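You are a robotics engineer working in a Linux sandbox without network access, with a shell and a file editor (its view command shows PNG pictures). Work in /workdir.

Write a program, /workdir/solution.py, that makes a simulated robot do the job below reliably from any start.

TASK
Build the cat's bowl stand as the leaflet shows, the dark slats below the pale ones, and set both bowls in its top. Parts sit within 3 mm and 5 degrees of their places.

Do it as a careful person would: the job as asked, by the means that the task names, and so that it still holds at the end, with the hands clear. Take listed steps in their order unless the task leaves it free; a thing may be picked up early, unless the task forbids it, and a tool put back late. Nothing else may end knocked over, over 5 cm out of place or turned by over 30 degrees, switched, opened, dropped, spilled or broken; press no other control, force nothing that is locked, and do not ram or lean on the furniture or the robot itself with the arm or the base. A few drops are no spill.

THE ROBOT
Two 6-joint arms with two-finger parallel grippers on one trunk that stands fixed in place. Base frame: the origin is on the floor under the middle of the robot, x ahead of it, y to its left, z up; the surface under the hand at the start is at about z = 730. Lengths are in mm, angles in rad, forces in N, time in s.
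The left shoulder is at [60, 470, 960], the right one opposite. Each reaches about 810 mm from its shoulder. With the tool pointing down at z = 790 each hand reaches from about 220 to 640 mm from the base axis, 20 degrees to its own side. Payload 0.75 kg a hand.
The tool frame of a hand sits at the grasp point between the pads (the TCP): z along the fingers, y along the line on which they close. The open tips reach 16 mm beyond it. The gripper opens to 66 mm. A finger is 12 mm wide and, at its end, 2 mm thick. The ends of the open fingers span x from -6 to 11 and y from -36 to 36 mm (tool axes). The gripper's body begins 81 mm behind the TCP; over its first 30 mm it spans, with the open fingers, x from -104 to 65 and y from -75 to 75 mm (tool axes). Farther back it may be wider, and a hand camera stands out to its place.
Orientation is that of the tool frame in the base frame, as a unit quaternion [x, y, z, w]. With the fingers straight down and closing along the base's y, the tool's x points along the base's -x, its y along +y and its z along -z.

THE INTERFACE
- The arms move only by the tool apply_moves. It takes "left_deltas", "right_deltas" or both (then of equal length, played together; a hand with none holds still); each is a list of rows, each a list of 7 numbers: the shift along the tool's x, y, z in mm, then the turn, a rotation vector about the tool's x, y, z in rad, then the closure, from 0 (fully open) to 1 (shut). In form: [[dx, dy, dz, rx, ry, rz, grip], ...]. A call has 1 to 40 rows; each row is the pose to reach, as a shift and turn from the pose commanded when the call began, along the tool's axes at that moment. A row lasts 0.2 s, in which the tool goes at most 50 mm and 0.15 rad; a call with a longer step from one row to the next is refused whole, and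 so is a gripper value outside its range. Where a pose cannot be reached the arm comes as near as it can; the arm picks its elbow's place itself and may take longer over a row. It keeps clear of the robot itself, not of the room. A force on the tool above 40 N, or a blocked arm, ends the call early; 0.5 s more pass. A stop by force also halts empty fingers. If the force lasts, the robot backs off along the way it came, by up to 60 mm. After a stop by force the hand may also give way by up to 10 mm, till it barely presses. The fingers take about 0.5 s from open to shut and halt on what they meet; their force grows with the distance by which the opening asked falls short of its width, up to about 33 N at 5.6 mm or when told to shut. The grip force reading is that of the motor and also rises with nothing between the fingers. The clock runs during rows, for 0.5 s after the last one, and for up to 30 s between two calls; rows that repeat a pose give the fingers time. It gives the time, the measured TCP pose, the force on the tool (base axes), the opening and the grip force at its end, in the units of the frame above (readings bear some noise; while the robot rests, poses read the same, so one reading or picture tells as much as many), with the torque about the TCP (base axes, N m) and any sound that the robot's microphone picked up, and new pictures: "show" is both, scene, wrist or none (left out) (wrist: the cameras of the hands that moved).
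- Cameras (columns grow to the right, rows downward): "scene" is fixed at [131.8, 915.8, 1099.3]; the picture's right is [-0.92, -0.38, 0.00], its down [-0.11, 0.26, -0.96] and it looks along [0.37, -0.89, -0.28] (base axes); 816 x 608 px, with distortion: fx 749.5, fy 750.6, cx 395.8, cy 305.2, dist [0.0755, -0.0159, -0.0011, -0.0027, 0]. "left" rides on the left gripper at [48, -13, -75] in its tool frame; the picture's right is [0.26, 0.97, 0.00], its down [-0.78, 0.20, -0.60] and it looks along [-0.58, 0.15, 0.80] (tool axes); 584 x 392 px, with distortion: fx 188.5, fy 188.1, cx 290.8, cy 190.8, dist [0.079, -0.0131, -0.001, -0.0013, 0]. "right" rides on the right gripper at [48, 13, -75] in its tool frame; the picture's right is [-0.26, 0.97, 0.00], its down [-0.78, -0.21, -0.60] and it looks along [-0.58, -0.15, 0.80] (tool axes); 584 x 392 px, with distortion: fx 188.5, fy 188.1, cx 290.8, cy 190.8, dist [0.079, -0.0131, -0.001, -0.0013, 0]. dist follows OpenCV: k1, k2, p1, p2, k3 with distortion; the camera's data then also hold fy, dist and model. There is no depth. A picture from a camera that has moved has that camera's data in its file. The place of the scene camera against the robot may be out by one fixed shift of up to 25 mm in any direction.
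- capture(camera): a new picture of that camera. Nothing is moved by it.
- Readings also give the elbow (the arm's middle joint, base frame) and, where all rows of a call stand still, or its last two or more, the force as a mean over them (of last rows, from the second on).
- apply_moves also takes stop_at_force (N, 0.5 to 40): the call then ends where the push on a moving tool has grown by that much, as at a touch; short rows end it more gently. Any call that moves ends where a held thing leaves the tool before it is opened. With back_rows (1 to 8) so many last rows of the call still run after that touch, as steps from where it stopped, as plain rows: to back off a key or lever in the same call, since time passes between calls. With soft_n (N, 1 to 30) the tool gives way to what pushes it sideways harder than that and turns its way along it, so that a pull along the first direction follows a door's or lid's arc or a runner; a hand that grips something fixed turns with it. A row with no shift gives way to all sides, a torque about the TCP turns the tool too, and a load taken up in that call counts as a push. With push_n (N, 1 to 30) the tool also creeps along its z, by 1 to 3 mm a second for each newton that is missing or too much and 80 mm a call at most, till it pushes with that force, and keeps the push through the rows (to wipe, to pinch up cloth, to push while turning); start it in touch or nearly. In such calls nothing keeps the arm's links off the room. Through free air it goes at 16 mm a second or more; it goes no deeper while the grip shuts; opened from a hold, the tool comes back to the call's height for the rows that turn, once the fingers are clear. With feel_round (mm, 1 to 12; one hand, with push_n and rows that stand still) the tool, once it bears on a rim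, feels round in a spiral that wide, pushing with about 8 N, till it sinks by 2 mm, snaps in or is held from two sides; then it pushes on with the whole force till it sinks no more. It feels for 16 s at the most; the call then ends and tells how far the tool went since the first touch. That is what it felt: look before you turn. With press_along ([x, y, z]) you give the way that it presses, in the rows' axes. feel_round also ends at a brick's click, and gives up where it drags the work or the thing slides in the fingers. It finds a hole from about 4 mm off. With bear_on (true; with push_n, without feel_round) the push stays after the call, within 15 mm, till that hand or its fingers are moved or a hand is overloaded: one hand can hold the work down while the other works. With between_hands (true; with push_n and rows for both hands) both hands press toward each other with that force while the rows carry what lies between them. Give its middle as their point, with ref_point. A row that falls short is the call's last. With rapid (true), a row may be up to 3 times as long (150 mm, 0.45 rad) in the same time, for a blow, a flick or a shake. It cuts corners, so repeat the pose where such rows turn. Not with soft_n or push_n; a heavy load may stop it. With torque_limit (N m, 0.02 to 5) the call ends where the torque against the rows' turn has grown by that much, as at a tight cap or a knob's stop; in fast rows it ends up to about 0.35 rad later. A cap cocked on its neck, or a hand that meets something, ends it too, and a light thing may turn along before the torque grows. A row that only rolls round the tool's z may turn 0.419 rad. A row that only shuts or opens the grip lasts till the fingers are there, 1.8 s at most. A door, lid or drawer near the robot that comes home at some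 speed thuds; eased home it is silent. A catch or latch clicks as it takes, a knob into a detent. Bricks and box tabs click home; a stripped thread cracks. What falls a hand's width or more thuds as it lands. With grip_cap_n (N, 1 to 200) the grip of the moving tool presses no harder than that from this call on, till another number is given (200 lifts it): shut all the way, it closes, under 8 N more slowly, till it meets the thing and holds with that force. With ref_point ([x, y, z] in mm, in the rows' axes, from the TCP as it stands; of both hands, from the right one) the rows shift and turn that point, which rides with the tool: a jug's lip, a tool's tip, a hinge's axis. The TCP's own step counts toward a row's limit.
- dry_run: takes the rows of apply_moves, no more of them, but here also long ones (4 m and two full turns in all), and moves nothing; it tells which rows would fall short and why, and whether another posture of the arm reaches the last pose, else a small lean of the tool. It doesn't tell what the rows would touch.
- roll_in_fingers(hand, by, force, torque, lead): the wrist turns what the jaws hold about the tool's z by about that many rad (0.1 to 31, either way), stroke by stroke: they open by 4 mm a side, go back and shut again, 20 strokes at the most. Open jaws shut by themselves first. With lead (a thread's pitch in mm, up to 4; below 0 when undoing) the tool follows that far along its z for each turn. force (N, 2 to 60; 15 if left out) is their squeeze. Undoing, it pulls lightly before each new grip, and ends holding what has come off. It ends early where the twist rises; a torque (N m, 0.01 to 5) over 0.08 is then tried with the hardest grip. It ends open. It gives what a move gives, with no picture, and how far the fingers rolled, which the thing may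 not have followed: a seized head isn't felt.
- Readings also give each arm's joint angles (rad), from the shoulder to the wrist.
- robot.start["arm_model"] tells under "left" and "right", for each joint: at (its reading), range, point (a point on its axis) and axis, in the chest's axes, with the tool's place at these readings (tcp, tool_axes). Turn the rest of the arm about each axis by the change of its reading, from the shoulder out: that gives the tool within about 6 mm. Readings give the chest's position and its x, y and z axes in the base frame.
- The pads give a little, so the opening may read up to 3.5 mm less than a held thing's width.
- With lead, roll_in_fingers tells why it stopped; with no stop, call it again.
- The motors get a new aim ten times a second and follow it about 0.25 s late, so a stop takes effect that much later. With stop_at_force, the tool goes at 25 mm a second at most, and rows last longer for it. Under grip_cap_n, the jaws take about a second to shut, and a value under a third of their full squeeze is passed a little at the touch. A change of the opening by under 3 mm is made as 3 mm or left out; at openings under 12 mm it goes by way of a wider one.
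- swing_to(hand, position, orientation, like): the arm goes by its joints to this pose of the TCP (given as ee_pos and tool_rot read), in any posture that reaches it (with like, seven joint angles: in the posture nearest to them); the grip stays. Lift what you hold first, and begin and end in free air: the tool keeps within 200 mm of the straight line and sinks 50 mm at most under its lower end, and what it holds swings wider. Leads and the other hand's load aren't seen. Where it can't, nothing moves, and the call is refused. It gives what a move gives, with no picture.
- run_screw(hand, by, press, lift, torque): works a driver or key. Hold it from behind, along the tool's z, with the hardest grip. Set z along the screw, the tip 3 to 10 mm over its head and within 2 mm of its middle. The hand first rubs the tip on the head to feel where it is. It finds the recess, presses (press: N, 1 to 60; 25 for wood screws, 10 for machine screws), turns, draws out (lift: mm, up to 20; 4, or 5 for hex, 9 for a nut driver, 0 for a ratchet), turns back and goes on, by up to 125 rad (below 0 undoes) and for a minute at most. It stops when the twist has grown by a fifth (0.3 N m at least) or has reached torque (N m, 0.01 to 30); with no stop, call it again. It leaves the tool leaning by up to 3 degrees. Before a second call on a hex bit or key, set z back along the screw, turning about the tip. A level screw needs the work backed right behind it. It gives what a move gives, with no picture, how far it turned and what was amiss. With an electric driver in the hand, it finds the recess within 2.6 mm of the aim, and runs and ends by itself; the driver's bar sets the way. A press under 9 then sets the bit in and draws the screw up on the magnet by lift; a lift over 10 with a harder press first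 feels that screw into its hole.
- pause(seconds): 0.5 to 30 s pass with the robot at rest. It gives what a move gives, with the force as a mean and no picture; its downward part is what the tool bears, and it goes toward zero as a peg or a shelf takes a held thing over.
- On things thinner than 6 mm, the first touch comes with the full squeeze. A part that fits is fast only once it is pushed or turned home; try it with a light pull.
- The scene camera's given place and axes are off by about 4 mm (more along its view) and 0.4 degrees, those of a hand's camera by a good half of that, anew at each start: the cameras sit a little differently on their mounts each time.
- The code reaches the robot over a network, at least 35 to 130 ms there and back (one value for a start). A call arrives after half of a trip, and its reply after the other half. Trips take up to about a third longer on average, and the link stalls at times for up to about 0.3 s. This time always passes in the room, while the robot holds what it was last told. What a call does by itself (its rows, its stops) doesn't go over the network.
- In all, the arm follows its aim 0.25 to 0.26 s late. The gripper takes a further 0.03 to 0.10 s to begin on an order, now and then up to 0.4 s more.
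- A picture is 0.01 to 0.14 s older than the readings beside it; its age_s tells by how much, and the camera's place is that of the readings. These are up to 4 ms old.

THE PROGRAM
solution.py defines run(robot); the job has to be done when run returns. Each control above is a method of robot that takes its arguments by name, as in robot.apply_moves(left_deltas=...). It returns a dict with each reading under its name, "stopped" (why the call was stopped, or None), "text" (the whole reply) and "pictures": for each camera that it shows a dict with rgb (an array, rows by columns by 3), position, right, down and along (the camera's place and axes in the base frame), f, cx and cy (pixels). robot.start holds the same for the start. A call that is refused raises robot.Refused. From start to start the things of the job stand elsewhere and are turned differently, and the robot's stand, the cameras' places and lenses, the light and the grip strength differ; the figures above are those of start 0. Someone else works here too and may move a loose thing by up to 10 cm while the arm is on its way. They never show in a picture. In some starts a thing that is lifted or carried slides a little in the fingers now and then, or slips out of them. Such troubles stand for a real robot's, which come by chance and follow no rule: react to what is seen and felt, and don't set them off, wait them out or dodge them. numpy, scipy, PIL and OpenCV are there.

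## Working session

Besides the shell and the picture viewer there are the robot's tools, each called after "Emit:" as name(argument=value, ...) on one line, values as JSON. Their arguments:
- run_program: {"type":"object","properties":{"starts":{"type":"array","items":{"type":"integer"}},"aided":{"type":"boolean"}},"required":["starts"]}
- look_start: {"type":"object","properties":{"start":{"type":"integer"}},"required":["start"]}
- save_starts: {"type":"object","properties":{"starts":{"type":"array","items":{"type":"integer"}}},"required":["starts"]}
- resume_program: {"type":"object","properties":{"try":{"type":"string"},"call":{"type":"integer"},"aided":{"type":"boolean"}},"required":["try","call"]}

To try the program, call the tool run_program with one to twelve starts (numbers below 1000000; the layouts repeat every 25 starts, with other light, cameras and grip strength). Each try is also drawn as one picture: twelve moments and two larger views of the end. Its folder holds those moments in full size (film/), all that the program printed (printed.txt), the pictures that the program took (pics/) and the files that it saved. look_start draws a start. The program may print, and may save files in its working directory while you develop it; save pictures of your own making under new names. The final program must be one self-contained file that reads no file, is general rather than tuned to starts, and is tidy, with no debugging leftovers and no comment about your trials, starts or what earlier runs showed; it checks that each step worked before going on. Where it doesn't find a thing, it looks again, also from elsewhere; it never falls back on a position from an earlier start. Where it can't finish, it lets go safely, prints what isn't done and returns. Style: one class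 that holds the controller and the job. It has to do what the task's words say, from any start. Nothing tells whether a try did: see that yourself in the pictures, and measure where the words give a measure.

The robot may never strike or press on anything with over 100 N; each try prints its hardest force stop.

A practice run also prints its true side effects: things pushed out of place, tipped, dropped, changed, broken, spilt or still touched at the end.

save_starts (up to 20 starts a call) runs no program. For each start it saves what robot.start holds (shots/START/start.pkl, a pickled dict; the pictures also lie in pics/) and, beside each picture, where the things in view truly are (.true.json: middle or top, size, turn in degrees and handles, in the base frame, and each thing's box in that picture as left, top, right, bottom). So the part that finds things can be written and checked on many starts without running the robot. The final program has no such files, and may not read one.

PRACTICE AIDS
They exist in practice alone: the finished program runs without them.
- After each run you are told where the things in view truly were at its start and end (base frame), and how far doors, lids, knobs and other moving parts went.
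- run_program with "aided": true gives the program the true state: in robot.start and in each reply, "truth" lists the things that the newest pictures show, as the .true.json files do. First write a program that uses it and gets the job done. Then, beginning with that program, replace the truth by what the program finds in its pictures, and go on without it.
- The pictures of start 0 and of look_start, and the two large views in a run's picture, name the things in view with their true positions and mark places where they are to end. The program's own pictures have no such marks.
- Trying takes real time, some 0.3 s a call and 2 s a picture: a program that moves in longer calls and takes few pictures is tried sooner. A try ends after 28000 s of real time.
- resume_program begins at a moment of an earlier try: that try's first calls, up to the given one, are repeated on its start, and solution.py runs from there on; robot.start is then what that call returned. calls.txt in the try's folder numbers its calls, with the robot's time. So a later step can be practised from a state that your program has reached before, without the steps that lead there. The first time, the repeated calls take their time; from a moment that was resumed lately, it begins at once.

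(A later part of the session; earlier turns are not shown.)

View /workdir/v/a.png

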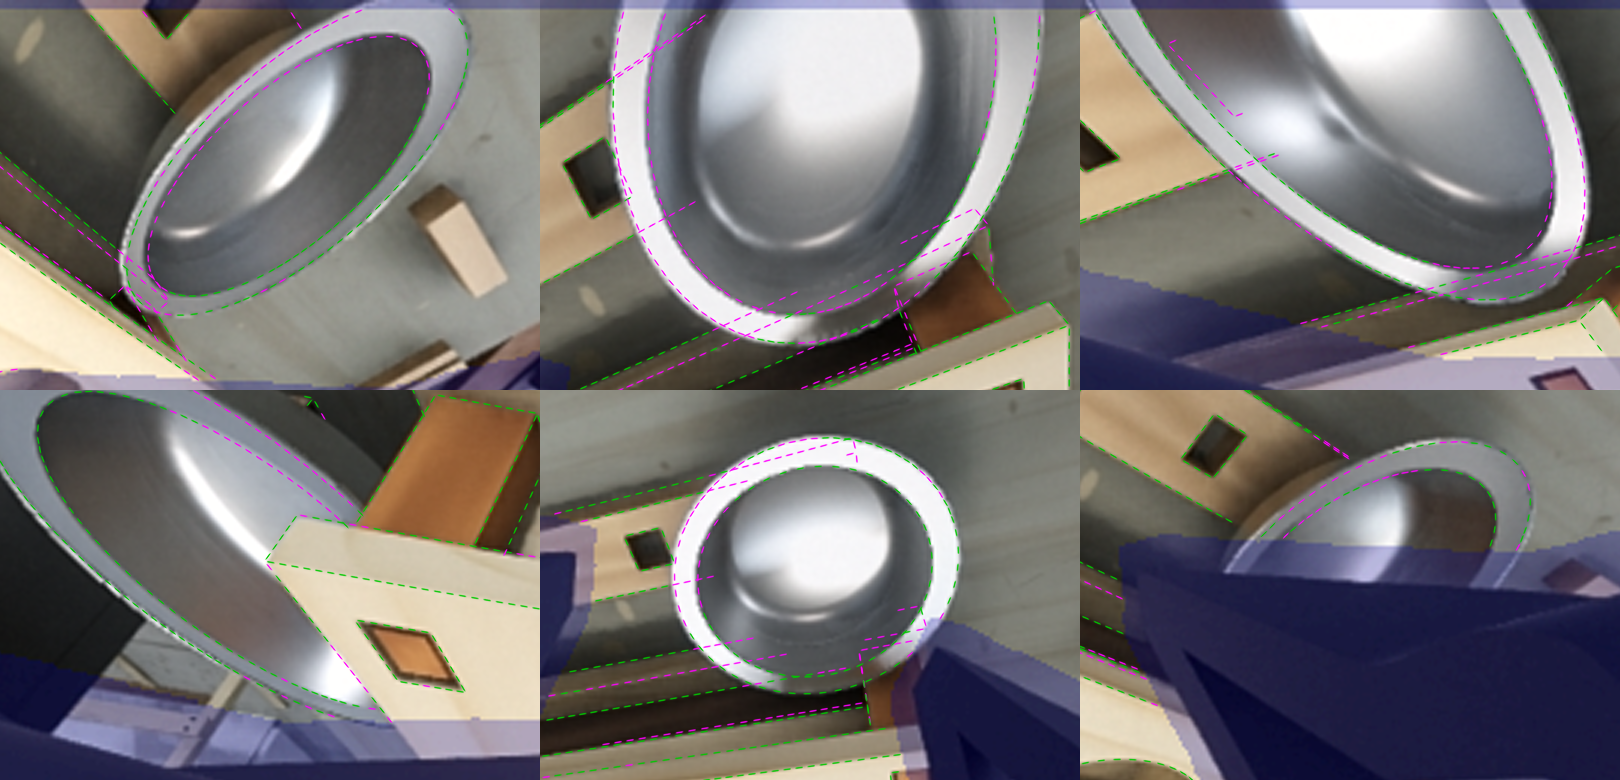

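```bash
cd /workdir; ls; cd dev; wc -l geo.py vis.py plan.py job.py see.py find.py work.py tracer.py build.py
```

```text
dev
pics
runs
shots
solution.py
start0
v
   121 geo.py
   720 vis.py
    99 plan.py
   260 job.py
   216 see.py
   136 find.py
   365 work.py
   110 tracer.py
    14 build.py
  2041 total
```

```bash
cd /workdir/dev; cat job.py
```

```text
WIDEST = 66.0
BOARD = 742.0  # the job's board lies on the bench
PLINTH_HEIGHT = BOARD + 23
PALE_WOOD = np.array([245, 230, 203])
# What each hand looks at first: x and y from the plinth (y to its own side), heading, distance.
SCAN = [(0, 50, -15, 360), (0, 110, -70, 270), (-120, 90, -10, 270), (-200, 120, 0, 270), (-160, 300, 0, 270),
        (-50, 280, 0, 270), (60, 280, 0, 280), (-50, 400, 60, 280), (-70, 200, -90, 280),
        (-240, 260, -90, 290), (-160, 380, -90, 290)]
SHORTEST_SPAN, LONGEST_SPAN = 270.0, 596.0  # from shoulder to wrist
STRETCH = 3.0  # how much of its reserve in reach a hand may use for a part that it already holds
SLACK = 13.0  # how much wider than a part the fingers open to pass it
MEETING = np.array([390.0, 0.0, 930.0])  # where one hand passes a part to the other
STOPOVER = 5.0  # what it costs, beside awkward poses, to set a part down on its way
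TURNING = [0, 1, 3, 4, 5, 6]  # the robot lists seven joints, of which these turn
# How far the errors of an arm's readings may go: joint zeros (rad), the shoulder's place (mm),
# and the camera's place on the hand (mm, rad).
ARM_ERRORS = np.array([0.015, 0.008, 0.01] + [0.04] * 3 + [12.0] * 3 + [0.4, 0.4, 0.7] + [0.004] * 3)


class Trouble(Exception):
    """A step did not work as it should."""


class StandBuilder:
    """Builds the cat's bowl stand: sees, plans and moves."""

    def __init__(self, robot):
        self.robot = robot
        self.arms = {name: self.make_arm(name, side) for name, side in (('left', 1), ('right', -1))}
        self.read(robot.start)
        self.scene_pose = camera_pose(robot.start['pictures']['scene'])
        self.plinth, self.rack = thing(PLINTH, pose()), thing(RACK, pose())
        self.steps = seats_on(self.plinth)
        self.seats = [seat for step in self.steps for seat in step]
        self.site = self.ground = self.last = None
        self.things, self.rounds, self.replans, self.stale = [], 0, 0, False
        self.balance = {name: np.ones(3, np.float32) for name in ('scene', *self.arms)}

    # ------------------------------------------------------------ the arms and their errors

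    def make_arm(self, name, side):
        start = self.robot.start
        model = start['arm_model'][name]
        points = np.array(model['point'])
        arm = Record(name=name, side=side, shoulder=points[1] + start['chest position'],
                     upper=np.linalg.norm(points[3] - points[1]), fore=np.linalg.norm(points[5] - points[3]),
                     tool=np.linalg.norm(model['tcp'] - points[5]),
                     errors=np.zeros(len(ARM_ERRORS)), doubt=np.diag(ARM_ERRORS ** 2),
                     trim=np.zeros((2, 6)), command=None, in_step=False, grip=0.0, held=None,
                     bias=np.eye(4), lens=None, shunned=np.zeros((0, 4, 4)))
        arm.mount = inverse(self.reading(start, name)) @ camera_pose(start['pictures'][name])
        q = joints_for(arm, self.reading(start, name))[0]
        axes = jacobian(arm, q)[3:].T
        arm.signs = np.sign(np.sum(axes * np.array(model['axis'])[TURNING], 1))
        arm.zeros = q - arm.signs * np.array(model['at'])[TURNING]
        arm.limits = np.sort(arm.signs * np.array(model['range'])[TURNING].T + arm.zeros, 0) + \
            np.outer([1, -1], [0.1, 0.04, 0.1, 1.2, 0.1, 0.15])
        return arm

    @staticmethod
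    def reading(reply, name):
        return pose(reply[name + '_ee_pos'], Rotation.from_quat(reply[name + '_tool_rot']).as_matrix())

    def read(self, reply):
        for name, arm in self.arms.items():
            arm.q = joints_for(arm, self.reading(reply, name))[0]
            if arm.held is not None:
                arm.held.pose = self.seen_tool(arm) @ arm.in_hand
            arm.opening = reply[name + '_opening']
        return reply

    @staticmethod
    def true_tool(arm, q=None, errors=None):
        """Where the tool truly is at these motor angles."""
        q, errors = arm.q if q is None else q, arm.errors if errors is None else errors
        return shifted(tool_pose(arm, q + errors[..., :6]), errors[..., 6:9])

    def seen_tool(self, arm):
        """Where the tool is, given the last picture from about here."""
        return inverse(arm.bias) @ self.true_tool(arm)

    @staticmethod
    def true_mount(arm, errors=None):
        return nudge(np.eye(4), (arm.errors if errors is None else errors)[..., 9:]) @ arm.mount

    @staticmethod
    def motor_angles(arm, tool):
        """The motor angles that truly bring the tool to these poses, and the wrist's span."""
        q, span = joints_for(arm, shifted(tool, -arm.errors[6:9]), least_bend=0.25)
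        return q - arm.errors[:6], span

    def reachable(self, arm, tool, stretch=0.0):
        """Whether the hand gets to these poses with some reserve, which stretch (mm) uses up."""
        q, span = self.motor_angles(arm, tool)
        within = (q > arm.limits[0] - stretch / 200) & (q < arm.limits[1] + stretch / 200)
        within = within.all(-1) & (span > SHORTEST_SPAN - 10 * stretch) & (span < LONGEST_SPAN + stretch)
        return within & (np.abs(q[..., 4] - 1.125) < 0.825 + stretch / 50)

    def links(self, arm, q=None):
        """The arm's links, as things that hide and hinder."""
        q = arm.q if q is None else q
        frames, tool = shifted(link_poses(arm, q + arm.errors[:6]), arm.errors[6:9]), self.true_tool(arm, q)
        return [thing(PALM, tool), thing(finger_shape(arm.opening), tool), thing(LINK, frames[2]),
                thing(LINK, frames[1]), thing(COLUMN, frames[0])]

    def expect(self, views):
        """Put one hand's views where the arm's known errors place them; returns that belief."""
        arm, slopes = views[0].arm, []
        probes = arm.errors + 0.01 * np.diag(ARM_ERRORS)
        for view in views:
            view.pose, view.mount = self.true_tool(arm, view.q), self.true_mount(arm)
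            moved = self.true_tool(arm, view.q, probes) @ self.true_mount(arm, probes) @ inverse(view.mount)
            slopes.append(gap(moved, view.pose).T / (0.01 * ARM_ERRORS))
        slope = np.vstack(slopes)
        known = belief(views, slope @ arm.doubt @ slope.T + np.kron(np.eye(len(views)), spread(0.45, 0.12)))
        known.slope = slope
        return known

    def learn(self, known):
        """Update an arm's errors from where its pictures turned out to be taken; the rest is its bias there."""
        arm, last = known.items[0].arm, known.items[-1]
        gain = arm.doubt @ known.slope.T @ np.linalg.inv(known.doubt)
        arm.errors = arm.errors + gain @ gap(np.array([view.pose for view in known.items]), known.poses).ravel()
        arm.doubt = arm.doubt - gain @ (known.doubt - known.left) @ gain.T + np.diag((0.01 * ARM_ERRORS) ** 2)
        arm.bias = self.true_tool(arm, last.q) @ inverse(last.pose)

    # ------------------------------------------------------------ moving

    @staticmethod
    def lag(arm, q):
        """How far the joints rest from their command after moving up and after moving down."""
        reach = arm.upper * np.sin(q[1]) + arm.fore * np.sin(q[1] + q[2])
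        levers = -jacobian(arm, q)[2]
        sag = np.array([0, 0.052 * reach - 5.2, 6.5, 0.055 * levers[3], 0.02 * levers[4], 0])
        sag[1:3] += np.array([0.02, 0.04]) * (levers[1] - reach)
        friction = np.array([2.4, 0.03 * reach, 7.0, 3.5, 3.7, 2.8])
        return np.array([sag - friction, sag + friction]) / 1000 + arm.trim

    def send(self, arm, commands):
        """Command these joint angles, one row each."""
        poses = []
        for tool in tool_pose(arm, np.array(commands)):
            last = poses[-1] if poses else arm.command
            step = gap(tool, last)
            pieces = int(max(np.linalg.norm(step[:3]) / 48, np.linalg.norm(step[3:]) / 0.14)) + 1
            poses += [nudge(last, step * (k + 1) / pieces) for k in range(pieces)]
        for first in range(0, len(poses), 40):
            steps = inverse(arm.command) @ np.array(poses[first:first + 40])
            rows = np.column_stack([steps[:, :3, 3], turn_of(steps), np.full(len(steps), arm.grip)])
            reply = self.read(self.robot.apply_moves(**{arm.name + '_deltas': rows.tolist()}))
            arm.command = poses[first + len(rows) - 1]
            if reply['stopped'] or 'out of reach' in reply['text']:
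                arm.command, arm.in_step = tool_pose(arm, arm.q - self.lag(arm, arm.q).mean(0)), False
                raise Trouble(f'the {arm.name} hand was stopped: {reply["stopped"] or "out of reach"}')

    def follow(self, arm, path, free=True):
        """Take the joints through these angles, leading each by its sag and friction; in free air, learn those."""
        command, last = joints_for(arm, arm.command)[0], arm.q
        up, down = self.lag(arm, last)
        slack = np.clip((last - command - up) / np.maximum(down - up, 1e-3), 0, 1)
        commands, still = [], np.ones(6, bool)
        for q in path:
            slack = np.clip(slack - (q - last) / 0.001, 0, 1)
            still &= np.abs(q - arm.q) < 2e-4
            up, down = self.lag(arm, q)
            commands.append(np.where(still, command, q - up - slack * (down - up)))
            last = q
        self.send(arm, commands)
        if free:
            miss = np.clip(arm.q - last, -0.012, 0.012) * ~still
            arm.trim += 0.45 * miss * np.array([(slack == 0) + 0.5 * (slack == 1), (slack == 1) + 0.5 * (slack == 0)])

    def relax(self, arm):
        """Stop pushing, without moving."""
        self.send(arm, [arm.q - self.lag(arm, arm.q).mean(0)])

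    def line(self, arm, goal, pace, start=None):
        """Joint angles along the straight way to a tool pose, at about pace mm a row."""
        start = self.true_tool(arm) if start is None else start
        step = gap(goal, start)
        rows = int(max(np.linalg.norm(step[:3]), 200 * np.linalg.norm(step[3:])) / pace) + 2
        share = np.sin(np.linspace(0, np.pi / 2, rows + 1)) ** 2
        path = np.unwrap(self.motor_angles(arm, nudge(start, np.outer(share, step)))[0], axis=0)
        return np.clip(path, arm.limits[0] - 0.05, arm.limits[1] + 0.05)

    def lower(self, arm, goal, way=EZ, free=True):
        """Line up with the goal at once, then go straight in, against the way."""
        over = shifted(goal, 0.9 * (gap(self.true_tool(arm), goal)[:3] @ way) * way)
        self.follow(arm, np.vstack([self.line(arm, over, 12)[1:], self.line(arm, goal, 7, over)[1:]]), free)

    def withdraw(self, arm, shift):
        self.follow(arm, self.line(arm, shifted(self.true_tool(arm), shift), 12)[1:], free=False)

    def swing(self, arm, q):
        """Go to these joint angles, in free air; this also makes the commanded pose known."""
        command = tool_pose(arm, q - self.lag(arm, q).mean(0))
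        self.read(self.robot.swing_to(hand=arm.name, position=command[:3, 3].tolist(),
                                      orientation=Rotation.from_matrix(command[:3, :3]).as_quat().tolist(),
                                      like=np.insert((q - arm.zeros) * arm.signs, 2, 0).tolist()))
        arm.command, arm.in_step = command, True

    def arc(self, arm, start, goal):
        """Joint angles of a smooth move by the joints."""
        tools = tool_pose(arm, np.linspace(start, goal, 12))
        steps = gap(tools[1:], tools[:-1])
        rows = int(np.maximum(np.linalg.norm(steps[:, :3], axis=1) / 28, np.linalg.norm(steps[:, 3:], axis=1) / 0.09).sum()) + 2
        share = np.linspace(0, 1, rows + 1)[1:]
        return start + np.outer(share - 0.6 * np.sin(2 * np.pi * share) / (2 * np.pi), goal - start)

    def set_grip(self, arm, opening):
        arm.grip = float(np.clip(1 - opening / WIDEST, 0, 1))
        self.send(arm, [joints_for(arm, arm.command)[0]])

    def other(self, arm):
        return next(other for other in self.arms.values() if other is not arm)

    def heights(self, arm, margin):
        """The relief that this arm has to keep clear of; a parked hand is high above its ways."""
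        hands = [] if self.parked(self.other(arm)) else self.links(self.other(arm))[:2]
        return relief([item for item in self.things if item is not arm.held] + hands, self.ground, margin)

    @staticmethod
    def bulk(arm):
        """Points on the hand and on what it holds."""
        held = [] if arm.held is None else [carry(arm.in_hand, arm.held.shape.points)]
        return np.vstack([hand_points(arm.opening)] + held)

    def travel(self, arm, goal):
        """Go straight up till clear of all that may stand about, across by the joints, and straight down."""
        heights, bulk, arm.bias = np.maximum(self.heights(arm, 12), BOARD + 85), self.bulk(arm), np.eye(4)
        ends = np.array([self.true_tool(arm), goal])
        lifts = np.clip(18 - headroom(heights, ends, bulk), 0, 160)
        for extra in range(0, 200, 25):
            up, down = (self.line(arm, shifted(end, (lift + extra) * EZ), 16, end) for end, lift in zip(ends, lifts))
            across = self.arc(arm, up[-1], down[-1])
            if headroom(heights, self.true_tool(arm, across), bulk).min() > 12:
                break
        else:
            raise Trouble(f'there is no clear way for the {arm.name} hand')
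        if not arm.in_step:
            self.follow(arm, up, free=False)
            self.swing(arm, up[-1])
            up = up[-1:]
        self.follow(arm, np.vstack([up[1:], across, down[-2::-1]]))

    @staticmethod
    def home(arm):
        return tool_at(arm.shoulder + (270, -70 * arm.side, 40))

    def parked(self, arm):
        return np.linalg.norm(gap(self.true_tool(arm), self.home(arm))[:3]) < 40

    def park(self, arm):
        if not self.parked(arm):
            self.travel(arm, self.home(arm))

    def park_both(self):
        for arm in self.arms.values():
            self.park(arm)
```

```bash
cd /workdir/dev; cat work.py
```

```text
    # ------------------------------------------------------------ planning

    def room(self, part, margin, slack=SLACK, cost=0.0, stretch=0.0, width=None):
        """What a hand that is about this part has to keep clear of, by the margin."""
        others, width = [body for body in self.things if body is not part], width or part.shape.width
        opening = min(width + slack, WIDEST)
        return Record(tight=relief(others, self.ground, margin), wide=relief(others, self.ground, 6), cost=cost,
                      width=width, opening=opening, hand=hand_points(opening), stretch=stretch)

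    def efforts(self, arm, tools, room, drop=0.0, blind=1.0):
        """How awkward these poses are for a hand that may stop drop mm above them; infinite where impossible."""
        cost, lift = np.full(tools.shape[:-2], np.inf), np.zeros(tools.shape[:-2])
        fine = (tools[..., 2, 2] < -0.4) & (np.abs(tools[..., 2, 1]) < 0.75)
        fine[fine] = self.reachable(arm, shifted(tools[fine], (drop + 28) * EZ), room.stretch)
        lift[fine] = np.maximum(-headroom(room.tight, tools[fine], room.hand), 0)
        tools = shifted(tools, lift[..., None] * EZ)
        fine[fine] = (lift[fine] <= drop + room.stretch) & self.reachable(arm, tools[fine], room.stretch)
        tools = tools[fine]
        q, span = self.motor_angles(arm, tools)
        slant = 2 * (1 + tools[:, 2, 2]) + 2 * blind * np.maximum(tools[:, 2, 0], 0)
        crowding = lift[fine] / 12 + np.clip(-headroom(room.wide, tools, room.hand) / 6, 0, 1)
        strain = np.maximum(span / 15 - 38.3, 0) + 4 * np.maximum(np.abs(q[:, 4] - 1.15) - 0.55, 0) + \
            np.maximum(np.abs(q[:, 5]) - 2.4, 0) + np.clip((230 - tools[:, 0, 3] + arm.tool * tools[:, 0, 2]) / 30, 0, 1.5)
        unlike = np.sum(((tools[:, None] - arm.shunned) / (0.3, 0.3, 0.3, 50)) ** 2, (2, 3))
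        cost[fine] = slant + crowding + strain + 3 * np.exp(-unlike).sum(1)
        return cost

    def vacant(self, part, places):
        """Those of the places where no other loose part is in this one's way."""
        others = [body for body in self.things if not body.seat and not among(body, (part, self.plinth, self.rack))]
        heights = relief(others, 0, 3)
        return [place for place in places
                if among(place.base, self.things) and headroom(heights, where(place), part.shape.points) > 0]

    def plan(self, part, seat):
        """The first move of the best way from where a part is, at rest or held, to a seat; None if there is none."""
        shape, arms = part.shape, list(self.arms.values())
        holder = next((arm for arm in arms if arm.held is part), None)
        room = self.room(part, 2)
        tighter = self.room(part, 1, stretch=STRETCH) if holder else self.room(part, 0, 4, STOPOVER, STRETCH)
        if not self.vacant(part, [seat]):
            return None
        goals, stops = [(seat, 0.0)], self.vacant(part, stops_on(self.rack, shape))

        def moves(arm, grasps, space):
            """For each grasp, the cost of the cheapest goal to carry the part to, and which that is."""
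            costs = np.array([self.efforts(arm, where(goal) @ grasps, space, goal.drop, 1.0 if goal is seat else 0.3) + rest
                              for goal, rest in goals])
            return costs.min(0), costs.argmin(0)

        def first_move(place, onward, spaces):
            options = []
            for arm, (cost, choice) in zip(arms, onward):
                rows = np.flatnonzero(np.isfinite(cost))
                for space in spaces if len(rows) else ():
                    tools = (place @ shape.twins)[:, None] @ shape.grasps[rows]
                    total = self.efforts(arm, tools, space, blind=0.3) + (cost + shape.grasp_cost)[rows] + space.cost
                    twin, k = np.unravel_index(total.argmin(), total.shape)
                    options.append(Record(cost=total[twin, k], arm=arm, twin=shape.twins[twin], room=space,
                                          grasp=shape.grasps[rows[k]], goal=goals[choice[rows[k]]][0]))
            return min(options, key=lambda option: option.cost, default=Record(cost=np.inf))

        for stopovers in range(3):
            onward = [moves(arm, shape.grasps, room) for arm in arms]
            if holder:
                cost, choice = moves(holder, inverse(holder.in_hand @ shape.twins), tighter)
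                k = cost.argmin()
                best = Record(cost=cost[k], arm=holder, twin=shape.twins[k], goal=goals[choice[k]][0])
            else:
                best = first_move(part.pose, onward, (room, tighter))
            if best.cost < STOPOVER * (stopovers + 1) + 1 or holder and best.goal is seat and np.isfinite(best.cost):
                break
            goals = [(seat, 0.0)] + [(stop, STOPOVER + first_move(where(stop), onward, (room,)).cost) for stop in stops]
        if not np.isfinite(best.cost) and shape.edge_grasps is not None:
            best = self.plan_passing(holder, onward[holder is arms[0]][0]) if holder else self.plan_edgewise(part)
        best.part, best.seat = part, seat
        return best if np.isfinite(best.cost) else None

    def plan_edgewise(self, part):
        """The best way to take a slab by its edges."""
        shape, arms = part.shape, list(self.arms.values())
        room = self.room(part, 1, 10, stretch=STRETCH, width=2 * shape.bounds[1, 2])
        costs = np.array([self.efforts(arm, (part.pose @ shape.twins)[:, None] @ shape.edge_grasps, room) for arm in arms])
        costs += 8 * np.abs(shape.edge_grasps[:, 1, 2]) + (shape.edge_grasps[:, 1, 3] / 80) ** 2
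        side, twin, k = np.unravel_index(costs.argmin(), costs.shape)
        return Record(cost=costs.min(), arm=arms[side], twin=shape.twins[twin], grasp=shape.edge_grasps[k], room=room)

    def plan_passing(self, giver, onward):
        """The best way for the other hand to take a slab over by its faces, given what each grasp costs after that."""
        taker, shape, room = self.other(giver), giver.held.shape, self.room(giver.held, 2)
        meeting = pose(MEETING) @ spin(EX, giver.side * np.pi / 4) @ spin(EZ, np.pi / 2)
        offers = meeting @ inverse(giver.in_hand @ shape.twins)
        costs = self.efforts(giver, offers, room) + np.where(giver.side * offers[:, 1, 2] < 0, 0, np.inf)
        twin = costs.argmin()
        hand = [thing(piece, offers[twin]) for piece in (PALM, finger_shape(giver.opening + SLACK))]
        costs = costs[twin] + self.efforts(taker, meeting @ shape.grasps, room) + shape.grasp_cost + onward
        for k in np.argsort(costs)[:np.isfinite(costs).sum()]:
            if not any(inside(carry(meeting @ shape.grasps[k], room.hand), body, 9).any() for body in hand):
                return Record(cost=costs[k], arm=taker, twin=shape.twins[twin], grasp=shape.grasps[k], room=room,
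                              meeting=meeting)
        return Record(cost=np.inf)

    def choose(self, step):
        """The next move for a step of the leaflet: on with the part in work, else with one that lies, else the easiest."""
        held = [arm.held for arm in self.arms.values() if arm.held]
        for seat in step:
            loose = [body for body in self.things if body.shape is seat.shape and not body.seat]
            groups = [held] if held else [[body for body in loose if body is self.last],
                                          [body for body in loose if abs(body.pose[2, 2]) < 0.9], loose]
            for parts in () if seat.part else groups:
                moves = [move for move in (self.plan(part, seat) for part in parts if among(part, loose)) if move]
                if moves:
                    return min(moves, key=lambda move: move.cost)
        for part in [] if held else loose:
            self.forget(part)
        raise Trouble(f'no {step[0].shape.name} is found within reach')

    # ------------------------------------------------------------ handling

    @staticmethod
    def way_out(tool):
        """The way up that runs between the fingers."""
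        return unit(EZ - tool[2, 1] * tool[:3, 1])

    def pick(self, move):
        """Take a part up, unless a close look calls for another plan."""
        arm, part = move.arm, move.part
        self.park(self.other(arm))
        planned = part.pose = part.pose @ move.twin
        way = self.way_out(planned @ move.grasp)
        hover = shifted(planned @ move.grasp, 50 * way)
        self.travel(arm, shifted(hover, max(5 - headroom(self.heights(arm, 4), hover, hand_points(WIDEST)), 0) * EZ))
        views = self.pictures([arm])
        if not self.look(views, part, 4):
            return self.find_again(part)
        turned = part.shape is LEG and self.turn_grooves(views, part, 5 + 10 * self.replans)
        if turned or np.linalg.norm(part.pose[:3, 3] - planned[:3, 3]) > 4 + self.replans:
            self.replans += 1
            return
        self.replans = 0
        if not self.close_on(move, way):
            self.let_go(arm, move.room.opening)
            self.find_again(part)
            raise Trouble(f'the fingers missed the {part.shape.name}')
        arm.origin = part.pose
        self.withdraw(arm, 40 * EZ)
        self.watch(self.pictures([arm], scene=False))

    def pass_on(self, move):
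        """Hand a slab over in the air."""
        giver, taker = self.other(move.arm), move.arm
        giver.in_hand = giver.in_hand @ move.twin
        offer, take = move.meeting @ inverse(giver.in_hand), move.meeting @ move.grasp
        self.park(taker)
        for arm, tool in ((giver, offer), (taker, take)):
            self.travel(arm, shifted(tool, 90 * self.way_out(tool)))
        self.lower(giver, offer, self.way_out(offer))
        way = self.way_out(take)
        self.lower(taker, shifted(take, 55 * way), way)
        self.watch(self.pictures([giver, taker]))
        if not self.close_on(move, way):
            self.let_go(taker, move.room.opening)
            raise Trouble(f'the {move.part.shape.name} could not be passed on')
        taker.origin = where(stops_on(self.rack, move.part.shape)[2])
        self.let_go(giver, WIDEST)
        self.watch(self.pictures([taker]))

    def close_on(self, move, way):
        """Go in to the grasp and shut the fingers; returns whether they hold the part there.

        The top hangs level only by the very middle of its bridge, where that is narrowest.
        """
        arm, part, room = move.arm, move.part, move.room
        tool = arm.bias @ part.pose @ move.grasp
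        self.set_grip(arm, room.opening)
        self.lower(arm, shifted(tool, 26 * way), way)
        for attempt, along in enumerate((0, -2, 2, 0)):
            if attempt:
                self.set_grip(arm, room.opening)
            self.lower(arm, shifted(tool, along * np.cross(tool[:3, 1], way)), way, free=False)
            if gap(self.true_tool(arm), tool)[:3] @ way > 5.5:
                return False
            self.set_grip(arm, 0)
            if part.shape is not TOP or arm.opening < room.width + 0.85:
                break
        if abs(arm.opening + 1 - room.width) < 4.5:
            arm.held, arm.grasp, arm.in_hand = part, move.grasp, inverse(self.seen_tool(arm)) @ part.pose
            arm.in_hand[1, 3] = inverse(move.grasp)[1, 3]
        return arm.held is part

    def let_go(self, arm, opening):
        self.relax(arm)
        arm.held = None
        self.set_grip(arm, max(opening, arm.opening + 6))
        self.withdraw(arm, 55 * self.way_out(self.true_tool(arm)))
        self.set_grip(arm, WIDEST)

    def set_down(self, arm):
        """Give up a grasp: set the part gently where it came from or on the rack, whichever is handier."""
        part, room = arm.held, self.room(arm.held, 1)
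        grasp = arm.grasp if part.shape is TOP else inverse(arm.in_hand)
        stops = [where(stop) for stop in self.vacant(part, stops_on(self.rack, part.shape)) if not stop.entry]
        tools = np.array([arm.origin, *stops])[:, None] @ part.shape.twins @ grasp
        costs = self.efforts(arm, tools, room, blind=0.3)
        costs[0] = np.minimum(costs[0] + 3, 100)
        costs += np.linalg.norm(gap(tools, self.true_tool(arm)) * np.repeat([0.01, 3], 3), axis=-1)
        tool = tools[np.unravel_index(costs.argmin(), costs.shape)]
        if np.linalg.norm(gap(tool, self.true_tool(arm))[:2]) > 20:
            self.park(self.other(arm))
            self.travel(arm, shifted(tool, 45 * EZ))
        for height in [*np.arange(min(gap(self.true_tool(arm), tool)[2] - 8, 40), 3, -8), -1]:
            self.lower(arm, shifted(tool, height * EZ), free=False)
            if gap(self.true_tool(arm), tool)[2] > height + 4.5:
                break
        self.let_go(arm, room.opening)
        part.pose = tool @ inverse(grasp)
        self.find_again(part)

    def find_again(self, part):
        """Look for a part near where it was thought to be, and forget it if it is not there."""
        views = self.examine(part)
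        if not self.look(views, part, 12):
            self.forget(part)
            raise Trouble(f'the {part.shape.name} is not where it was')
        if part.shape is LEG:
            self.turn_grooves(views, part, 2)

    def carry_to(self, arm, goal, height, free=True):
        """Lower the held part to a height over its goal; returns whether it got there."""
        arm.aim = arm.bias @ shifted(where(goal), height * EZ) @ inverse(arm.in_hand)
        if not self.reachable(arm, arm.aim, STRETCH + 2):
            raise Trouble(f'the {goal.name} is out of reach with this grasp')
        self.lower(arm, arm.aim, free=free)
        return misfit(arm.held, goal)[:, 2].max() < height + 6

    def sweep_across(self, arm, goal):
        """Keep a part that has caught on a rim lightly pressed, and move it across its holes.

        A hand that is held up is also thrust away from its shoulder, so it is drawn back as well.
        """
        part, last = arm.held, arm.aim
        step = leverage(gap(last, part.pose)[:3]) @ (gap(where(goal), part.pose) * (2, 2, 0, 0, 0, 2))
        step[:3] += 0.2 * gap(self.true_tool(arm), last)[2] * unit((arm.shoulder - last[:3, 3]) * (1, 1, 0)) - 2 * EZ
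        arm.aim = nudge(last, step)
        self.follow(arm, self.line(arm, arm.aim, 2, last)[1:], free=False)

    def thread(self, eyes, goal):
        """Bring the held part into the mouth of its holes or grooves, trying anew where it catches."""
        arm = eyes[0]
        for _ in range(3):
            self.watch(self.pictures(eyes))
            if self.carry_to(arm, goal, goal.entry + 7):
                if not goal.entry:
                    return
                self.watch(self.pictures(eyes, scene=False))
                self.carry_to(arm, goal, goal.entry - 8, free=False)
                for sweeps in range(4):
                    self.watch(self.pictures(eyes))
                    off = misfit(arm.held, goal)
                    if off[:, 2].max() < goal.entry - 3.5:
                        return
                    if sweeps < 3 and np.abs(off.mean(0)[:2]).max() < 5:
                        self.sweep_across(arm, goal)
            self.withdraw(arm, (goal.entry + 22 - misfit(arm.held, goal)[:, 2].min()) * EZ)
        raise Trouble(f'the {goal.name} does not go in')

    def put(self, move):
        """Set the held part down at the move's goal, and check where it is then."""
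        arm, part, goal = move.arm, move.part, move.goal
        arm.in_hand, other, eyes = arm.in_hand @ move.twin, self.other(arm), [arm]
        self.park(other)
        self.travel(arm, shifted(where(goal), (goal.entry + 24) * EZ) @ inverse(arm.in_hand))
        if goal.entry and not among(part.shape, (LEG, BOWL)):
            ends = carry(part.pose, np.outer([-0.9, 0, 0.9], part.shape.bounds[1] * EY))
            long = part.shape is not PANEL
            target = ends[np.argmax(other.side * ends[:, 1]) if long else 1]
            eyes += [other] * self.point_camera(other, part, target, 190 if long else 260)
        self.thread(eyes, goal)
        room = self.room(part, 1)
        lift = -headroom(room.tight, where(goal) @ inverse(arm.in_hand), room.hand)
        lift = np.clip(lift, -2, max(goal.entry - 8, 3))
        for height in [*np.arange(goal.entry - 28, lift + 4, -20), lift]:
            if not self.carry_to(arm, goal, height, free=False):
                break
        self.let_go(arm, room.opening)
        part.pose = where(goal)
        views = self.pictures(eyes)
        if not self.look(views, part, 5) or not self.sits(part, goal) or \
                part.shape is LEG and self.turn_grooves(views, part, 5):
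            self.find_again(part)
        self.tick_off()
        if goal is move.seat and not goal.part:
            raise Trouble(f'the {goal.name} does not sit right')

    def tick_off(self):
        """Count the seats as filled in which a part is seen to sit."""
        for seat in self.seats:
            for part in self.things:
                if part.shape is seat.shape and not part.seat and not seat.part and self.sits(part, seat):
                    seat.part, part.seat = part, seat

    @staticmethod
    def sits(part, place):
        align(part, where(place))
        return (np.abs(misfit(part, place)) < (5, 5, 2.8)).all()

    # ------------------------------------------------------------ the job

    def empty_hands(self):
        for arm in self.arms.values():
            if arm.held:
                self.set_grip(arm, 0)
                if arm.opening > 3:
                    self.set_down(arm)
                else:
                    self.forget(arm.held)
                    self.let_go(arm, 30)

    def work(self):
        """Fill the seats in the leaflet's order, till all are done or troubles get too many."""
        troubles, troubled = 0, True
        for _ in range(150):
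            step, aim = next((step for step in self.steps if not all(seat.part for seat in step)), None), None
            if step is None:
                return
            try:
                if troubled:
                    troubled = False
                    self.empty_hands()
                    self.stale = bool(self.missing())
                if self.stale and not any(arm.held for arm in self.arms.values()):
                    self.take_stock()
                    continue
                move = self.choose(step)
                self.last = move.part
                if move.arm.held:
                    aim = where(move.goal) @ inverse(move.arm.in_hand @ move.twin)
                    self.put(move)
                    troubles *= move.goal is not move.seat
                elif self.other(move.arm).held:
                    aim = move.meeting @ move.grasp
                    self.pass_on(move)
                else:
                    aim = move.part.pose @ move.twin @ move.grasp
                    self.pick(move)
            except (Trouble, self.robot.Refused) as trouble:
                self.note(trouble)
                troubles, troubled = troubles + 1, True
                if troubles > 8:
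                    raise
                if aim is not None:
                    move.arm.shunned = np.vstack([move.arm.shunned, [aim]])

    def note(self, trouble):
        pass

    def build(self):
        for stages in ((self.survey, self.work), (self.empty_hands,), (self.park_both,)):
            try:
                for stage in stages:
                    stage()
            except (Trouble, self.robot.Refused) as trouble:
                print('Stopped because', trouble)
        undone = [seat.name for seat in self.seats if not seat.part]
        print('Not done: ' + ', '.join(undone) if undone else 'The stand is built and both bowls are in it.')
```

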